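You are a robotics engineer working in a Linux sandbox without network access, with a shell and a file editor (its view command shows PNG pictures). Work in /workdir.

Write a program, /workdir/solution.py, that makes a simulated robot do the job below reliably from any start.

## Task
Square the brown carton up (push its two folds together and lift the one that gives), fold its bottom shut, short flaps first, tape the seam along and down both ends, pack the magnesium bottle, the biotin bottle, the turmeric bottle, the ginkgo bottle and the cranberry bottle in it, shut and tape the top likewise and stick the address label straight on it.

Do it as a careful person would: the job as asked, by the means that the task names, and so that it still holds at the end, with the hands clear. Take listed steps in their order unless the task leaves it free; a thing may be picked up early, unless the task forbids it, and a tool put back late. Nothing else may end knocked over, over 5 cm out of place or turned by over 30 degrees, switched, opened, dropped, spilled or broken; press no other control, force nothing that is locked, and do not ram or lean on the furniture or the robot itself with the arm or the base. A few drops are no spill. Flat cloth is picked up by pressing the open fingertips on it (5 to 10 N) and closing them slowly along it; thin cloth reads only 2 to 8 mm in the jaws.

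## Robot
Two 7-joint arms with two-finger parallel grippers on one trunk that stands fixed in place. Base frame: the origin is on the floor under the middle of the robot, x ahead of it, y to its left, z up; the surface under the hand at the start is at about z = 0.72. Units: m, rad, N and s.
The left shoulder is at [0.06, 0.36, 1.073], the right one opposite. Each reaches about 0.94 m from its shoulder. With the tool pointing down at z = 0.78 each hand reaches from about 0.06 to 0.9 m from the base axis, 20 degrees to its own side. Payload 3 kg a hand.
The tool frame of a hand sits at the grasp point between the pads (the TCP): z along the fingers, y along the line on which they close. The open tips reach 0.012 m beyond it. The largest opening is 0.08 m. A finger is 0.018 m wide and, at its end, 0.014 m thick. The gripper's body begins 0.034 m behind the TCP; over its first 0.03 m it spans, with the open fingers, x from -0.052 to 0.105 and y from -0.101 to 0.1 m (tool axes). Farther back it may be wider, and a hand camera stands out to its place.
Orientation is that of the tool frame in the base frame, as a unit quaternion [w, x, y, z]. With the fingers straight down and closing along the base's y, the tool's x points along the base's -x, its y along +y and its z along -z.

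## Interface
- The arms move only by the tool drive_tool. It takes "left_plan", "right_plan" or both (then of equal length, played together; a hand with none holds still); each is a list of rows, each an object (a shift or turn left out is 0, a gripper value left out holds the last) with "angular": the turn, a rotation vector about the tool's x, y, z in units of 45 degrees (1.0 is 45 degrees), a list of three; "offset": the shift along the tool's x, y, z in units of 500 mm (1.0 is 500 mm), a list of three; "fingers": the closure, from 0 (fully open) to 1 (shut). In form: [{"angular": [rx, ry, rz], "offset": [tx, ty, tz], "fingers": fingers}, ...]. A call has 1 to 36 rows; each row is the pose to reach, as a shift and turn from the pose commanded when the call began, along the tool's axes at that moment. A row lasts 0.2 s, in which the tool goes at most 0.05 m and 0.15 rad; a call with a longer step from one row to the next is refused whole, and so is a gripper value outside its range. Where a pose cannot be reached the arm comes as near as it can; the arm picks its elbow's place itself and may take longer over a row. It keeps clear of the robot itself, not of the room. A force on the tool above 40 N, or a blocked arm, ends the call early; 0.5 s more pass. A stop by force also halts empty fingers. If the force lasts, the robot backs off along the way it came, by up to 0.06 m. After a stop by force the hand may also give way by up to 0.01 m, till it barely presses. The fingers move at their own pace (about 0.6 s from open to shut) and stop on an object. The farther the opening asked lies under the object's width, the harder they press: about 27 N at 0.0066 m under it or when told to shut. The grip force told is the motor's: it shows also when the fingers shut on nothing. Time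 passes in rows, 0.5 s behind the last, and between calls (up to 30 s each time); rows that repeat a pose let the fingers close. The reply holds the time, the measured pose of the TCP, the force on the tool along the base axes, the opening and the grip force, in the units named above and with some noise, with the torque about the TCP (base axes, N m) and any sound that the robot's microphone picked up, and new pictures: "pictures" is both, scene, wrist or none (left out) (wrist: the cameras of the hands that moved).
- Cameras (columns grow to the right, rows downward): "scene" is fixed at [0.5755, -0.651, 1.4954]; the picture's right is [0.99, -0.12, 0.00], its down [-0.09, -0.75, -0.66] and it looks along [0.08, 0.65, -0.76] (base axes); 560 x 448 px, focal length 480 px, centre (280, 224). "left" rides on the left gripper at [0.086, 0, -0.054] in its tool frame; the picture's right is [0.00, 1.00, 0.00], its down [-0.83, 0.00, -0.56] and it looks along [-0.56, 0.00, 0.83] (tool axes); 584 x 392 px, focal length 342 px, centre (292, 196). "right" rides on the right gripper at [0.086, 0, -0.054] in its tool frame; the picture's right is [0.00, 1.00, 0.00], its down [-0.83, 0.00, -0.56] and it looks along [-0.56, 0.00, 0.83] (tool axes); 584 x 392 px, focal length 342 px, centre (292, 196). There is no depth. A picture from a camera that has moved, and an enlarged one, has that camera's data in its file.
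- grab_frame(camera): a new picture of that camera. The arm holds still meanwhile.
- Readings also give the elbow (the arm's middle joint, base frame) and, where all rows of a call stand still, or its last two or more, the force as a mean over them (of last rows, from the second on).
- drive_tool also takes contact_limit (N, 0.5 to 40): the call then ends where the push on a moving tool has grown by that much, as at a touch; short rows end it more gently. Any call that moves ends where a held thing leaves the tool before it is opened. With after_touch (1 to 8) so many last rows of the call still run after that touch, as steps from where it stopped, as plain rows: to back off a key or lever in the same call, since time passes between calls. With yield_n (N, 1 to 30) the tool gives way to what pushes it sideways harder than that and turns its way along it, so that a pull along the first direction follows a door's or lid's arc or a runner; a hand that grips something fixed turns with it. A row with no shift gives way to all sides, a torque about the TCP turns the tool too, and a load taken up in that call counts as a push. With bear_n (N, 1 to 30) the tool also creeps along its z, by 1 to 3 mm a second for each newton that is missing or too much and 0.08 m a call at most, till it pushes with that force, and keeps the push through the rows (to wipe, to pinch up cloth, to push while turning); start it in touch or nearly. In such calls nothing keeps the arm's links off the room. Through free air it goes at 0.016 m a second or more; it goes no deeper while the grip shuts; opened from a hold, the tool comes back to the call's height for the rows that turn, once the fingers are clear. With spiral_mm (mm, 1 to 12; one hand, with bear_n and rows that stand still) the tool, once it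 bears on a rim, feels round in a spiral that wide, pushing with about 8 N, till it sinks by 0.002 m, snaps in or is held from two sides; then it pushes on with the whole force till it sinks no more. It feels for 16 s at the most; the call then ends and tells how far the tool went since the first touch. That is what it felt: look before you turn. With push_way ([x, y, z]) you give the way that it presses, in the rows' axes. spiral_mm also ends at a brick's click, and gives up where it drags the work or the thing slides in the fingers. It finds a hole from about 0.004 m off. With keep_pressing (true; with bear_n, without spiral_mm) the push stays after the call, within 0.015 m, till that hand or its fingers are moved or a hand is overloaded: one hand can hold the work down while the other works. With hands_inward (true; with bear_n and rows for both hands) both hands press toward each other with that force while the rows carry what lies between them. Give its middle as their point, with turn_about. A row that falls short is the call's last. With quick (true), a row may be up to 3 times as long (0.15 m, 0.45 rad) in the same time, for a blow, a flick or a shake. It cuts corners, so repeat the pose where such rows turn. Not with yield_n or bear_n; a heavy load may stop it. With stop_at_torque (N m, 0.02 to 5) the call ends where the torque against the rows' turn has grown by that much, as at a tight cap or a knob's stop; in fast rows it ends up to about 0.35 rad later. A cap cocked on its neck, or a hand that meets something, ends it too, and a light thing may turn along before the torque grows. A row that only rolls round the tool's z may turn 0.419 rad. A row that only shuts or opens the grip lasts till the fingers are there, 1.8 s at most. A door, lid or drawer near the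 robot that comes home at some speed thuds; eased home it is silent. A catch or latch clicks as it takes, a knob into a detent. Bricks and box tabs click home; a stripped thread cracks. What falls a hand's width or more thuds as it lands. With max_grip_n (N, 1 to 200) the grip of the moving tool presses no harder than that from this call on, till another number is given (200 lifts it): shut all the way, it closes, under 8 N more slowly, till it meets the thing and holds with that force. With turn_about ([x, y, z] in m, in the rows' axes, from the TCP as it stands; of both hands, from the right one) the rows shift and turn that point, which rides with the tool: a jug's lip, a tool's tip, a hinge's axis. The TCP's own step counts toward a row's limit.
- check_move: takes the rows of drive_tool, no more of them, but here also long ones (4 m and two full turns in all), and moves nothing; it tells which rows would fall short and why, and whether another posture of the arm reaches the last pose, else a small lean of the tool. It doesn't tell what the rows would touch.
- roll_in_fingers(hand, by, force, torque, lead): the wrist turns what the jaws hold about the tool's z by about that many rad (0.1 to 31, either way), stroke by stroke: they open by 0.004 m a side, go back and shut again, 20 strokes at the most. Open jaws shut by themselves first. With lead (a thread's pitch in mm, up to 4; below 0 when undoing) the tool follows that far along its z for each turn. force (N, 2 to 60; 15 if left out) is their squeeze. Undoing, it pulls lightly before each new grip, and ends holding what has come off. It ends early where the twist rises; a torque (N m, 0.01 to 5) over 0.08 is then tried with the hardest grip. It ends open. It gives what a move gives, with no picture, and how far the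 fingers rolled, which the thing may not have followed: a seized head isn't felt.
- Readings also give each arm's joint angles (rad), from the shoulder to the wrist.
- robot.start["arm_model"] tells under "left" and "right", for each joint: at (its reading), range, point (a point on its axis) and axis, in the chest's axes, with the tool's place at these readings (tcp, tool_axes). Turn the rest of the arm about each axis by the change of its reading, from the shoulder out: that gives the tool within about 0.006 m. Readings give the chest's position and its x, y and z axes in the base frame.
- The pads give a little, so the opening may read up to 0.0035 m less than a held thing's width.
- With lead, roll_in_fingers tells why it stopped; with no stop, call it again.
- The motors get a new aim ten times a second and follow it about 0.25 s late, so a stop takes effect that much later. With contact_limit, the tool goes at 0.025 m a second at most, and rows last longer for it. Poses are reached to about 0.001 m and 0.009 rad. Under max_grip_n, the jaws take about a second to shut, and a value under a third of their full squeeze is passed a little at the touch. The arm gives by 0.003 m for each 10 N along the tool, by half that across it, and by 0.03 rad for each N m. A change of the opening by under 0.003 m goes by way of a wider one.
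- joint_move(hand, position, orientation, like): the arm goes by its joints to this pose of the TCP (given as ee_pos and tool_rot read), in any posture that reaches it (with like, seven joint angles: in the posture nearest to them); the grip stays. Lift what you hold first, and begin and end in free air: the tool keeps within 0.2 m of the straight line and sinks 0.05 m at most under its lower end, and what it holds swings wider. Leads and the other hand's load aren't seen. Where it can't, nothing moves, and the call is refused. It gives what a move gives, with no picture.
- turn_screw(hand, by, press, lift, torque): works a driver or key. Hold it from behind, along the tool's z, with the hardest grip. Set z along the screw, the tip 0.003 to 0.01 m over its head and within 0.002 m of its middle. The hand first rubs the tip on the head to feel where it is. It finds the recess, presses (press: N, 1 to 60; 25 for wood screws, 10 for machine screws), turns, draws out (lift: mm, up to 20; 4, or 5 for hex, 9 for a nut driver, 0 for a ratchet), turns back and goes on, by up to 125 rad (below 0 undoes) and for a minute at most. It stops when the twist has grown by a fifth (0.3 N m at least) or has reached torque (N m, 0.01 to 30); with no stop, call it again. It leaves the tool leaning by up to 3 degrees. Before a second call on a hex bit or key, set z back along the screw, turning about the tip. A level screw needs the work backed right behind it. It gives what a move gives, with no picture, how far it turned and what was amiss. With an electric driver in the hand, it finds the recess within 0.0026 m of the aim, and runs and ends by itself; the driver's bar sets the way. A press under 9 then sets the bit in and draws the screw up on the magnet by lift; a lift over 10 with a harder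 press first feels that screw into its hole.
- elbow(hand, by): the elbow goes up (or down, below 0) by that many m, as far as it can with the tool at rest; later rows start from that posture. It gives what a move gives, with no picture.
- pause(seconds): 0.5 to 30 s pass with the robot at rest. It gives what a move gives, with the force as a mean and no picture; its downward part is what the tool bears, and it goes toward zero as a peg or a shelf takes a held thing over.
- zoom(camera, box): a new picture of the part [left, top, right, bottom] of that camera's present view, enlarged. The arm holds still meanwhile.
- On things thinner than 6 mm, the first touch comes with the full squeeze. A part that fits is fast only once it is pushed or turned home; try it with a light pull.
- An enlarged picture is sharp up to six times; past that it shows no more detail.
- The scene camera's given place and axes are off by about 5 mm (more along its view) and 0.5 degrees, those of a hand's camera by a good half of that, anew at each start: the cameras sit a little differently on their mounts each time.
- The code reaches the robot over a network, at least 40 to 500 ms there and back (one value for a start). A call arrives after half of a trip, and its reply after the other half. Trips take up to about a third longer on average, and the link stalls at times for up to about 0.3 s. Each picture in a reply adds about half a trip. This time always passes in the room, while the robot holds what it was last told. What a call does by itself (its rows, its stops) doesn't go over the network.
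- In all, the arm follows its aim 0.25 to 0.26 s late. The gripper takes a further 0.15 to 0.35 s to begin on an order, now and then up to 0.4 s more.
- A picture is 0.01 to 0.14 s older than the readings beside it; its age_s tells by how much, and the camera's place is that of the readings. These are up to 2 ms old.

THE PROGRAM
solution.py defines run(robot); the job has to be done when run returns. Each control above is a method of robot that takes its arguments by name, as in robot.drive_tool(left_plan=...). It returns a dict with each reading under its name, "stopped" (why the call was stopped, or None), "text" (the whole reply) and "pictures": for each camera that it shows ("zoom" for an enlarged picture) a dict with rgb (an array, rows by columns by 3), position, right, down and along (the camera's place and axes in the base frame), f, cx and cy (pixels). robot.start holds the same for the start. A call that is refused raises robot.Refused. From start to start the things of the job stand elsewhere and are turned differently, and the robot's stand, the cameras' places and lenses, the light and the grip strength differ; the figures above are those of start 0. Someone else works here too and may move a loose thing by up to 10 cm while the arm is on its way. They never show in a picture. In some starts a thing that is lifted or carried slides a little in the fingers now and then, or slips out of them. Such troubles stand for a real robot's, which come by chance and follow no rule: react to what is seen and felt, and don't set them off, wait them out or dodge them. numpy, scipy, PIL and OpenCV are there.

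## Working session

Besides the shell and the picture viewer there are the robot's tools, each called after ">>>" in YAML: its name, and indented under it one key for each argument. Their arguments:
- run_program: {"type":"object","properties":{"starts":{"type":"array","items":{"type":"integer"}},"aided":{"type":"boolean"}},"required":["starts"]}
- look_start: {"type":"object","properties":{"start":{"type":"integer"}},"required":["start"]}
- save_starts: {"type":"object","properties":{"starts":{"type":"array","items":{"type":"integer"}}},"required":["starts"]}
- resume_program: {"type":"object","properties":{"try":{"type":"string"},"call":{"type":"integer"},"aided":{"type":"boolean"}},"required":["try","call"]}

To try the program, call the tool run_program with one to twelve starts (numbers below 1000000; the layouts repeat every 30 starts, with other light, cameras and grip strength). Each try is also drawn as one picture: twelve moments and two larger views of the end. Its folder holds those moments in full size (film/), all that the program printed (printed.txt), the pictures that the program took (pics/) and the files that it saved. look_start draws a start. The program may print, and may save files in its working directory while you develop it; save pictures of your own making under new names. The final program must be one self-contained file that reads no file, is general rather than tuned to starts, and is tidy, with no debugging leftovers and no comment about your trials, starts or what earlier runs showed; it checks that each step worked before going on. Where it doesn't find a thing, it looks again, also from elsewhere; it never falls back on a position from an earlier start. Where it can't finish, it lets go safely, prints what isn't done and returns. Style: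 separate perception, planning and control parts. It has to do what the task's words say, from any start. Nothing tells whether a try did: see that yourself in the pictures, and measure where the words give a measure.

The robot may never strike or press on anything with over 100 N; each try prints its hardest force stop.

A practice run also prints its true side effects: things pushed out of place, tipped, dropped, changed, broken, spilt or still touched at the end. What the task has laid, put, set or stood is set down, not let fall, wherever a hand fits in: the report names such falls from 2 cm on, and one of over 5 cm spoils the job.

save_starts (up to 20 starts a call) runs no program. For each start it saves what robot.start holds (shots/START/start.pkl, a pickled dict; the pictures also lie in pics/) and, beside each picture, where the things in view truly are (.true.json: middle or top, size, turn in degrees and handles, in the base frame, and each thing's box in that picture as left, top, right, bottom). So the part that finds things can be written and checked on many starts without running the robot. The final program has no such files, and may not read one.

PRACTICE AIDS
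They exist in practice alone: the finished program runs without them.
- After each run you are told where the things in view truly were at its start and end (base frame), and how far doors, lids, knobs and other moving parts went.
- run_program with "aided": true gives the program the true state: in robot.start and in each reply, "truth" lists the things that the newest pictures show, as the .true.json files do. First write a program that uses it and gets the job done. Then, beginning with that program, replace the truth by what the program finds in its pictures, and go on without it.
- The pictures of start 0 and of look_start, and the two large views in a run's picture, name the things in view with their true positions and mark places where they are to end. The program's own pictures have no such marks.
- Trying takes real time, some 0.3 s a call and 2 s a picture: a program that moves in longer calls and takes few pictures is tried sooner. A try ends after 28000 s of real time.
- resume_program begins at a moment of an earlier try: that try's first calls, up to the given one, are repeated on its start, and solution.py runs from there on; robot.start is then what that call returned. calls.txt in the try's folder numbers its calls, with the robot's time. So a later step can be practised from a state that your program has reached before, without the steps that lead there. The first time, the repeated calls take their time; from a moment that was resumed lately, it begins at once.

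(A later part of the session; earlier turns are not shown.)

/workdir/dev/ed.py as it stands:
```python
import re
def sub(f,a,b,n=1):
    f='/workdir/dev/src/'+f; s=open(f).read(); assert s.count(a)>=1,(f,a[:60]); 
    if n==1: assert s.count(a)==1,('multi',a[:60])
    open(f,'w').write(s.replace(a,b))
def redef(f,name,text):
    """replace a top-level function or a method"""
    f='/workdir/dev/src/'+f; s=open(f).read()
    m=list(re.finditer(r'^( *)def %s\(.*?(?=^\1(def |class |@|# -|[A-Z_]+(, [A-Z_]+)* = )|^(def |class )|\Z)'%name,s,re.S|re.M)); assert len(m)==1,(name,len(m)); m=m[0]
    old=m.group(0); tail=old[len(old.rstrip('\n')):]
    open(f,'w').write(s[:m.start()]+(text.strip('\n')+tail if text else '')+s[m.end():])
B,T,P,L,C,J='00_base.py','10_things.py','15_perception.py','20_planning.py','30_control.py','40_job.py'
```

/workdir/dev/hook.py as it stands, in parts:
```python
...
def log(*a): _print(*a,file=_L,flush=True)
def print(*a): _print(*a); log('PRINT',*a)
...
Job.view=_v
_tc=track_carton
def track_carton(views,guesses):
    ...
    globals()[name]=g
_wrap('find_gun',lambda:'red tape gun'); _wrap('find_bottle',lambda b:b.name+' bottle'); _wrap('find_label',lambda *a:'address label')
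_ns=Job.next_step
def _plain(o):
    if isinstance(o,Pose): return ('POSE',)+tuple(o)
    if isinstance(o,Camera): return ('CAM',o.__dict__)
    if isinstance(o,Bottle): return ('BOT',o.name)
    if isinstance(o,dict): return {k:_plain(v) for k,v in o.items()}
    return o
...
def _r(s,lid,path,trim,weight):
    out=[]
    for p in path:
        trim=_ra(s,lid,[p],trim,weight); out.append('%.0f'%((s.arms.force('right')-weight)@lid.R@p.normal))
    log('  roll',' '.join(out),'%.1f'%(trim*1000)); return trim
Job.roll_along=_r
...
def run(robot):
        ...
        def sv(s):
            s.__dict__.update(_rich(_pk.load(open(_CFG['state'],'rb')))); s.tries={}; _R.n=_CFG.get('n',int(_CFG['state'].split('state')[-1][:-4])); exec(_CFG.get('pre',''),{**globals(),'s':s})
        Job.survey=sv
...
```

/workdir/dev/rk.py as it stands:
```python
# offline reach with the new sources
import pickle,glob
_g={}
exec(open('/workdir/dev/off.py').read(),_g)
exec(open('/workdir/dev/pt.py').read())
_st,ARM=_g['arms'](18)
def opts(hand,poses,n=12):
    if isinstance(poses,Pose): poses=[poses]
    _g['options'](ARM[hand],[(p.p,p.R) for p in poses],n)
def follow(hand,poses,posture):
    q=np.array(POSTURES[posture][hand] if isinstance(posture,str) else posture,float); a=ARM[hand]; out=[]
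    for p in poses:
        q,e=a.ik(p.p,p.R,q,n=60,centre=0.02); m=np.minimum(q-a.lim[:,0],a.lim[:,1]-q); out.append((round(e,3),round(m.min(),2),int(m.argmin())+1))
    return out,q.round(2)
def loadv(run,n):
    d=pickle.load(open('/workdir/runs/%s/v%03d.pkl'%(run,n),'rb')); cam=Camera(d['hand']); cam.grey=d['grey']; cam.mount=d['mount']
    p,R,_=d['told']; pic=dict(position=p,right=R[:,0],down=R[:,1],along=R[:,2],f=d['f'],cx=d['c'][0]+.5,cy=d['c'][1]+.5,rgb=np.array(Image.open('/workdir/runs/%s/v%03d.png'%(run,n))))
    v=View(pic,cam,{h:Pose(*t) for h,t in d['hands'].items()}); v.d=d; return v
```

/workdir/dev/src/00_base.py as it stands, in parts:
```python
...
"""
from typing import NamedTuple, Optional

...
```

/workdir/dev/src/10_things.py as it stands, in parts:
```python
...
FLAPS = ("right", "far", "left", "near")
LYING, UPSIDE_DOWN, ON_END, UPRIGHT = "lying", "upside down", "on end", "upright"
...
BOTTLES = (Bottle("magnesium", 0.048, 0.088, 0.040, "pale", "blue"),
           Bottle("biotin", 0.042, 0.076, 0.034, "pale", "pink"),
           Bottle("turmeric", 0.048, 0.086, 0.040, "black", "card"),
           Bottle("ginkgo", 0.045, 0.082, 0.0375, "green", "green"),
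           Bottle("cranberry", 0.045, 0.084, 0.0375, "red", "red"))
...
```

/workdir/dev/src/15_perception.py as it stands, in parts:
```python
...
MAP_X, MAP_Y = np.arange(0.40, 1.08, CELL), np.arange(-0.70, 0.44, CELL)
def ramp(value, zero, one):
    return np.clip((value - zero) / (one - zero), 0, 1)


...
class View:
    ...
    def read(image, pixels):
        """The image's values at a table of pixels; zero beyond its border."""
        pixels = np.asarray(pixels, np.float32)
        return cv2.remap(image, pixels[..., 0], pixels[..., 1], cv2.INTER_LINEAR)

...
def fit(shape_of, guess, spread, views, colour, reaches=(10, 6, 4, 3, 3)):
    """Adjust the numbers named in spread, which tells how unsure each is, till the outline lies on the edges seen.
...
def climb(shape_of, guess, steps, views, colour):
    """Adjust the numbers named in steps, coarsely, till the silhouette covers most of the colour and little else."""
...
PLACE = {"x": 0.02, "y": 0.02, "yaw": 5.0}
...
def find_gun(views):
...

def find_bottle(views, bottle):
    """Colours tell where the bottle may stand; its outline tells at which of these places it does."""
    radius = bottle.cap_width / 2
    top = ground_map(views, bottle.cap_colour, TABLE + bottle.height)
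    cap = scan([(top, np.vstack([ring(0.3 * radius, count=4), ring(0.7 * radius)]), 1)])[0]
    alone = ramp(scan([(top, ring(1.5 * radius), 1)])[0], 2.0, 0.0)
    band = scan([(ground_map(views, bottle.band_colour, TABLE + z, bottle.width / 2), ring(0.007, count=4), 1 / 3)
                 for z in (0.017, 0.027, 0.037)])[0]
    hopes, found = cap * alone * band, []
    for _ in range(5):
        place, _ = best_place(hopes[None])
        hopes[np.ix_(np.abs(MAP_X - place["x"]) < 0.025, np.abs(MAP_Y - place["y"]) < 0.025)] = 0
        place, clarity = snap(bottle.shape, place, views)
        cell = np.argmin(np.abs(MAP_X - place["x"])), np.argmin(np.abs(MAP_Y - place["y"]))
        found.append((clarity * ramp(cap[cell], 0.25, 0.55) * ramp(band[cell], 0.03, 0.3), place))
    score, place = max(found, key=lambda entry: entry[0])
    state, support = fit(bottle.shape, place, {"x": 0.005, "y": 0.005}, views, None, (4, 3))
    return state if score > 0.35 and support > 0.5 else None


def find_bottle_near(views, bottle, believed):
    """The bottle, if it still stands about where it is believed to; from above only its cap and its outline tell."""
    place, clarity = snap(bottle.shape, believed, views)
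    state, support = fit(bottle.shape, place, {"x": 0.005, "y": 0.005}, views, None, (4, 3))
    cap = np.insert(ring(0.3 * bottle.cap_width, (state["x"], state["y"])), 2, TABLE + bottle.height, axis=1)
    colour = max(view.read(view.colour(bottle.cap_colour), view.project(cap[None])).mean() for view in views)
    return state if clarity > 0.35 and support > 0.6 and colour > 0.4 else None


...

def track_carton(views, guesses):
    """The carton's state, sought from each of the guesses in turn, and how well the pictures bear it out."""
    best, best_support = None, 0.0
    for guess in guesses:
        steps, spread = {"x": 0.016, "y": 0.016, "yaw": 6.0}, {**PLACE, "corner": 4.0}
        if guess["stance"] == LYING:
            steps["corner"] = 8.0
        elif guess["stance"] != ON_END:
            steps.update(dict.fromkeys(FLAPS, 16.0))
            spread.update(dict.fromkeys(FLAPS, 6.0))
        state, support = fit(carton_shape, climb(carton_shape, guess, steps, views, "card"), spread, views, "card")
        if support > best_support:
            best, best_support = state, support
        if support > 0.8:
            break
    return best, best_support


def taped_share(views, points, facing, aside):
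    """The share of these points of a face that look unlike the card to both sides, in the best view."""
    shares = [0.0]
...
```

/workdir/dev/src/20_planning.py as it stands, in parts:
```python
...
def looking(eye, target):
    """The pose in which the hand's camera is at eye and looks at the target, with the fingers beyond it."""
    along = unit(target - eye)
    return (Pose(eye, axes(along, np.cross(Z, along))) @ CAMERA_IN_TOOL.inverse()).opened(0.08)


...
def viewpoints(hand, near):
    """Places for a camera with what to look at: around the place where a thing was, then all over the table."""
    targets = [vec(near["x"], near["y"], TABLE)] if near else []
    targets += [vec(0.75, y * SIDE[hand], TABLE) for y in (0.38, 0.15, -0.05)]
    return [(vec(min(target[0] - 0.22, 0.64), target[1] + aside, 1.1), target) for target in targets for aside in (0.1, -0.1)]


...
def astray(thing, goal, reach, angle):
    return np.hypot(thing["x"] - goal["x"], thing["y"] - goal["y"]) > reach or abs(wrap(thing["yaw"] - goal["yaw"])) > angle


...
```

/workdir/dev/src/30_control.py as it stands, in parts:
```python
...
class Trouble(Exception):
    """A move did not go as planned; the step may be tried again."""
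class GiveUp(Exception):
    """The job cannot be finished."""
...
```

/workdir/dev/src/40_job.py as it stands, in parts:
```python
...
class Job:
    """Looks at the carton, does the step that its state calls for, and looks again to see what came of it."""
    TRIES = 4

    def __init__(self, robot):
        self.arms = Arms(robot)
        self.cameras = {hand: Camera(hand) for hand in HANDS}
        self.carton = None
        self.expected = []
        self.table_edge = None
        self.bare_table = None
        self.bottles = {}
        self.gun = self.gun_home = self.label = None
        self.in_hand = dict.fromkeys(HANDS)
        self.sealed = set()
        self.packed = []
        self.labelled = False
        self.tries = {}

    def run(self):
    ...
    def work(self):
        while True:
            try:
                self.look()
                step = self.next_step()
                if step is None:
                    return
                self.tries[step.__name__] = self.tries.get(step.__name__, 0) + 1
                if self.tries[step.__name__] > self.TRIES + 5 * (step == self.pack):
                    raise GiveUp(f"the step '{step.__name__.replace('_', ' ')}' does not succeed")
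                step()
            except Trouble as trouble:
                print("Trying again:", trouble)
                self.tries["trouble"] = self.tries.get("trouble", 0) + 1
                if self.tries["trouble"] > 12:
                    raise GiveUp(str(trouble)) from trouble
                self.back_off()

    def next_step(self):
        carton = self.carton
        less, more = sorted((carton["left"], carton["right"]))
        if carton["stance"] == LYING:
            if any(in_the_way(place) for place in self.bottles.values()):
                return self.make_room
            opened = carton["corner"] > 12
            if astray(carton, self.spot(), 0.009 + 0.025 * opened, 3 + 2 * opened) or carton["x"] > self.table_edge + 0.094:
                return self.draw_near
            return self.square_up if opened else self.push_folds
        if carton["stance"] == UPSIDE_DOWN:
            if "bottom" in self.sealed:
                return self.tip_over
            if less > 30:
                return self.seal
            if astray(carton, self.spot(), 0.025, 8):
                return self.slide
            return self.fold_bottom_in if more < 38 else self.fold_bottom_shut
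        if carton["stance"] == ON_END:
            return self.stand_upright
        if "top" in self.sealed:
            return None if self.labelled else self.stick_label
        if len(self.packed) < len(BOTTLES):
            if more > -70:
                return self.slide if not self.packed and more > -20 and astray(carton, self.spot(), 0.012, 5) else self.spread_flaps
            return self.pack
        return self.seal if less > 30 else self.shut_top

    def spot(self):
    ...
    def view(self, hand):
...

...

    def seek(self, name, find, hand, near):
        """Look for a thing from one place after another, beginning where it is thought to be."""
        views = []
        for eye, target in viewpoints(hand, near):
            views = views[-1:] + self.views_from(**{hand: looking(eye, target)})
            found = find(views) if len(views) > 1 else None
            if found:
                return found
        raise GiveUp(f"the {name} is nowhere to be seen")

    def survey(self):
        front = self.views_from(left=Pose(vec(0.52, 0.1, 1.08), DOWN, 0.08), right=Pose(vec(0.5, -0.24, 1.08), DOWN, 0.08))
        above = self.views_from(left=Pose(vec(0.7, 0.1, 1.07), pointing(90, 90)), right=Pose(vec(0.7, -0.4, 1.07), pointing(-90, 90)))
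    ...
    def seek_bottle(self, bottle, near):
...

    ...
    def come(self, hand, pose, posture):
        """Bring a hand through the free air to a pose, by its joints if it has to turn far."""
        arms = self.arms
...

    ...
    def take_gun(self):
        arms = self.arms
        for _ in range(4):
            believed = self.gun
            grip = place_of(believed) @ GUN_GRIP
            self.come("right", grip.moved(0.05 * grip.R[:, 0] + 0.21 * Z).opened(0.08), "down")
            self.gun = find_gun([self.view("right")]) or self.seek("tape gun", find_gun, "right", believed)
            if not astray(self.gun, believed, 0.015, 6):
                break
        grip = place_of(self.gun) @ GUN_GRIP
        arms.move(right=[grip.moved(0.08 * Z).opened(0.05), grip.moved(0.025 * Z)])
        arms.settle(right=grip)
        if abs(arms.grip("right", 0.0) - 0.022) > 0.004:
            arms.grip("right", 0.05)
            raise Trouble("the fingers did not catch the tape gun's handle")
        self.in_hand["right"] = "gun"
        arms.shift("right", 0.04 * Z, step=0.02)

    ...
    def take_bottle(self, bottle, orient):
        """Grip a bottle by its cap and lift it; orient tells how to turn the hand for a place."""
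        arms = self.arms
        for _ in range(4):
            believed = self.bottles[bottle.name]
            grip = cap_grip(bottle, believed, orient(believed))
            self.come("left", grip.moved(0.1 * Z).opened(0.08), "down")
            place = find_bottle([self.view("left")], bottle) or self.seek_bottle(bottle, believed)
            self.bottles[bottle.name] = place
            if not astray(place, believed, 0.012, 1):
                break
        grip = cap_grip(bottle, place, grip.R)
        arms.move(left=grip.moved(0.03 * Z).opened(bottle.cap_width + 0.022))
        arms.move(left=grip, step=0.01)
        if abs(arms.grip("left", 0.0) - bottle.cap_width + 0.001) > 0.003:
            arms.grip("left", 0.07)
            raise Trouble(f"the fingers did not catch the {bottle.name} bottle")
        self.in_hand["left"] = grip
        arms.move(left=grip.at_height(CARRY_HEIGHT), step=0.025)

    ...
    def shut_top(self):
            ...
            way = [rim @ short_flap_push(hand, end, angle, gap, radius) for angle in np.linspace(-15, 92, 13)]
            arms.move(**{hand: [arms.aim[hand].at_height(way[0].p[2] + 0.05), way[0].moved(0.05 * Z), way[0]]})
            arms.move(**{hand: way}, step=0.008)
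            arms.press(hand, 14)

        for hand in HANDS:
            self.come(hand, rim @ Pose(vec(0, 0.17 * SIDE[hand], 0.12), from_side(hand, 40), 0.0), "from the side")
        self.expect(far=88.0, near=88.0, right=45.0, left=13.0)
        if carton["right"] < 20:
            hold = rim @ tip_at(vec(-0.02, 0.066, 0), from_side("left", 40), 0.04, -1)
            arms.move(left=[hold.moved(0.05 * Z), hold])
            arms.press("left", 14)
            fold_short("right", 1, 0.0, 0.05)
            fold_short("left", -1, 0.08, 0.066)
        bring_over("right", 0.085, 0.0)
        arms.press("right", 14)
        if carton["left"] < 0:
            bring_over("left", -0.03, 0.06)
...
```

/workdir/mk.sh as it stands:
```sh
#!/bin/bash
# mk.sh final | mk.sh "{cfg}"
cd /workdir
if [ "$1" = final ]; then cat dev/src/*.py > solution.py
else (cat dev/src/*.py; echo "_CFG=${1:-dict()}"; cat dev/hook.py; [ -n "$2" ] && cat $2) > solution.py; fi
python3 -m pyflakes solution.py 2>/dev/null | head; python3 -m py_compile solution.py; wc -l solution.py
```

```bash
cd /workdir; cat > /tmp/e2.py <<'E'
exec(open('/workdir/dev/ed.py').read())
redef(P,'find_bottle_near','')
sub(P,'''def find_bottle(views, bottle):
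    """Colours tell where the bottle may stand; its outline tells at which of these places it does."""
''','''def find_bottle(views, bottle, near=None):
    """Colours tell where the bottle may stand; its outline tells at which of these places it does.

    Near where it is believed to be, its band need not show: seen from straight above, it is hidden.
    """
''')
sub(P,'''    hopes, found = cap * alone * band, []
''','''    if near:
        band = np.maximum(band, 0.3 * ramp(np.hypot(MAP_X[:, None] - near["x"], MAP_Y - near["y"]), 0.07, 0.03))
    hopes, found = cap * alone * band, []
''')
redef(J,'seek','''
    def seek(self, name, find, hand, near):
        """Look for a thing from one place after another, beginning where it is thought to be."""
        views = []
        for eye, target in viewpoints(hand, near):
            self.come(hand, looking(eye, target), "down")
            views = views[-1:] + [self.view(hand)]
            found = find(views) if len(views) > 1 else None
            if found:
                return found
        raise GiveUp(f"the {name} is nowhere to be seen")
''')
sub(J,'''            place = find_bottle([self.view("left")], bottle) or self.seek_bottle(bottle, believed)
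            self.bottles[bottle.name] = place
            if not astray(place, believed, 0.012, 1):
                break
''','''            place = find_bottle([self.view("left")], bottle, believed)
            self.bottles[bottle.name] = place or self.seek_bottle(bottle, believed)
            if place and not astray(place, believed, 0.012, 1):
                break
        else:
            raise Trouble(f"the {bottle.name} bottle is not found from above")
''')
sub(J,'''            self.gun = find_gun([self.view("right")]) or self.seek("tape gun", find_gun, "right", believed)
            if not astray(self.gun, believed, 0.015, 6):
                break
''','''            place = find_gun([self.view("right")])
            self.gun = place or self.seek("tape gun", find_gun, "right", believed)
            if place and not astray(place, believed, 0.015, 6):
                break
        else:
            raise Trouble("the tape gun is not found from above")
''')
# tries per stance
sub(J,'''                self.tries[step.__name__] = self.tries.get(step.__name__, 0) + 1
                if self.tries[step.__name__] > self.TRIES + 5 * (step == self.pack):
''','''                self.tries[step.__name__, self.carton["stance"]] += 1
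                if self.tries[step.__name__, self.carton["stance"]] > self.TRIES:
''')
sub(J,'''                self.tries["trouble"] = self.tries.get("trouble", 0) + 1
''','''                self.tries["trouble"] += 1
''')
sub(J,"        self.tries = {}\n","        self.tries = Counter()\n")
sub(J,"TRIES = 4","TRIES = 6")
sub(B,"from typing import","from collections import Counter\nfrom typing import")
sub(J,'''        return self.seal if less > 30 else self.shut_top
''','''        if min(carton["far"], carton["near"]) > 55:
            return self.seal if less > 30 else self.shut_top
        return self.shut_top if more < -60 else self.spread_flaps
''')
sub(J,'''        if carton["right"] < 20:
''','''        if min(carton["far"], carton["near"]) <= 55:
''')
redef(P,'track_carton','''
def track_carton(views, guesses):
    """The carton's state, sought from each of the guesses in turn, and how well the pictures bear it out."""
    best, best_support = None, 0.0
    for guess in guesses + with_other_flaps(guesses[-1]):
        steps, spread = {"x": 0.016, "y": 0.016, "yaw": 6.0}, {**PLACE, "corner": 4.0}
        if guess["stance"] == LYING:
            steps["corner"] = 8.0
        elif guess["stance"] != ON_END:
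            steps.update(dict.fromkeys(FLAPS, 16.0))
            spread.update(dict.fromkeys(FLAPS, 6.0))
        state, support = fit(carton_shape, climb(carton_shape, guess, steps, views, "card"), spread, views, "card")
        if support > best_support + 0.03:
            best, best_support = state, support
        if best_support > 0.74:
            break
    if best and max(best["left"], best["right"]) > 35:
        best.update({name: 88.0 for name in ("far", "near") if best[name] > 45})
    return best, best_support
''')
sub(P,'''def track_carton(views, guesses):''','''def with_other_flaps(carton):
    """The standing carton with its flaps in the other ways in which they come to rest."""
    ways = ((88, 25, 25), (88, 50, 50), (88, 90, 90), (88, -80, 40), (88, -80, -80), (0, -80, -80), (0, 0, 0))
    return [{**carton, "far": short, "near": short, "left": left, "right": right}
            for short, left, right in ways if carton["stance"] in (UPSIDE_DOWN, UPRIGHT)]


def track_carton(views, guesses):''')
E
python3 /tmp/e2.py; sed -i "s/_wrap('find_bottle',lambda b:b.name+' bottle')/_wrap('find_bottle',lambda b,*a:b.name+' bottle')/; s/'%.1f'%(trim\*1000)/(trim*1000).round(0)/; s/s.tries={};/s.tries=Counter();/" dev/hook.py; sed -i "s/    if isinstance(o,dict): return {k:_plain(v) for k,v in o.items()}/    if isinstance(o,dict): return {k:_plain(v) for k,v in o.items()}/" dev/hook.py
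cat > /tmp/t2.py <<'E'
exec(open('/workdir/dev/rk.py').read())
import re,glob,time
np.set_printoptions(precision=2,suppress=True,linewidth=200)
for run in ['066_start0','066_start1','066_start3']:
    L=open('/workdir/runs/%s/log.txt'%run).read().split('\n')
    for l in L:
        if l.startswith('  find_bottle') and int(l.split()[1])>9:
            n=int(l.split()[1]); b=next(b for b in BOTTLES if b.name==l.split()[2]); v=loadv(run,n); t=v.d['truth'].get(b.name+' bottle')
            if not t: continue
            out=[]
            for d in ((0.003,-0.002),(0.02,0),(0.03,0),(0,-0.04),(0.06,0.05),(-0.05,0.02)):
                st=find_bottle([v],b,dict(x=t['centre'][0]+d[0],y=t['centre'][1]+d[1],yaw=0.))
                out.append('%.0f'%(1000*np.hypot(st['x']-t['centre'][0],st['y']-t['centre'][1])) if st else '-')
            print(run[-7:],n,b.name[:4],' '.join(out))
vs=[loadv('066_start1',655),loadv('066_start1',656)]; d=vs[0].d; t=time.time(); print(track_carton(vs,d['expected']+[d['carton']]),time.time()-t); print({k:round(v['now']) for k,v in d['truth'].items() if 'now' in v and 'carton' in k})
E
python3 /tmp/t2.py
```

```text
_start0 17 cran 1 1 1 1 - -
_start0 21 cran 5 5 5 5 5 5
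_start1 538 magn 1 1 1 1 1 1
_start1 552 biot 2 2 2 2 2 2
_start1 566 turm 1 1 1 1 1 1
_start1 580 gink 1 1 1 1 1 1
_start1 594 cran 1 1 1 1 1 1
_start3 17 cran 1 1 1 1 - -
_start3 21 cran 5 5 5 5 5 5
({'stance': 'upright', 'x': np.float64(0.6144707396282765), 'y': np.float64(-0.1127658597737928), 'yaw': np.float64(-0.1719722260637676), 'corner': np.float64(92.77152507409947), 'right': np.float64(22.13992470523496), 'far': np.float64(88.0), 'left': np.float64(21.941495897857358), 'near': np.float64(88.0)}, np.float64(0.9125560538116592)) 0.5414702892303467
{'brown carton front top flap': 22, 'brown carton back top flap': 23, 'brown carton left top flap': 88, 'brown carton left wall': 88, 'brown carton back wall': 92, 'brown carton right top flap': 88, 'brown carton left bottom flap': 90, 'brown carton front bottom flap': 90}
```

```bash
cd /workdir; ./mk.sh "dict(maxtries=4,maxtrouble=2)"
```

```text
1814 solution.py
```

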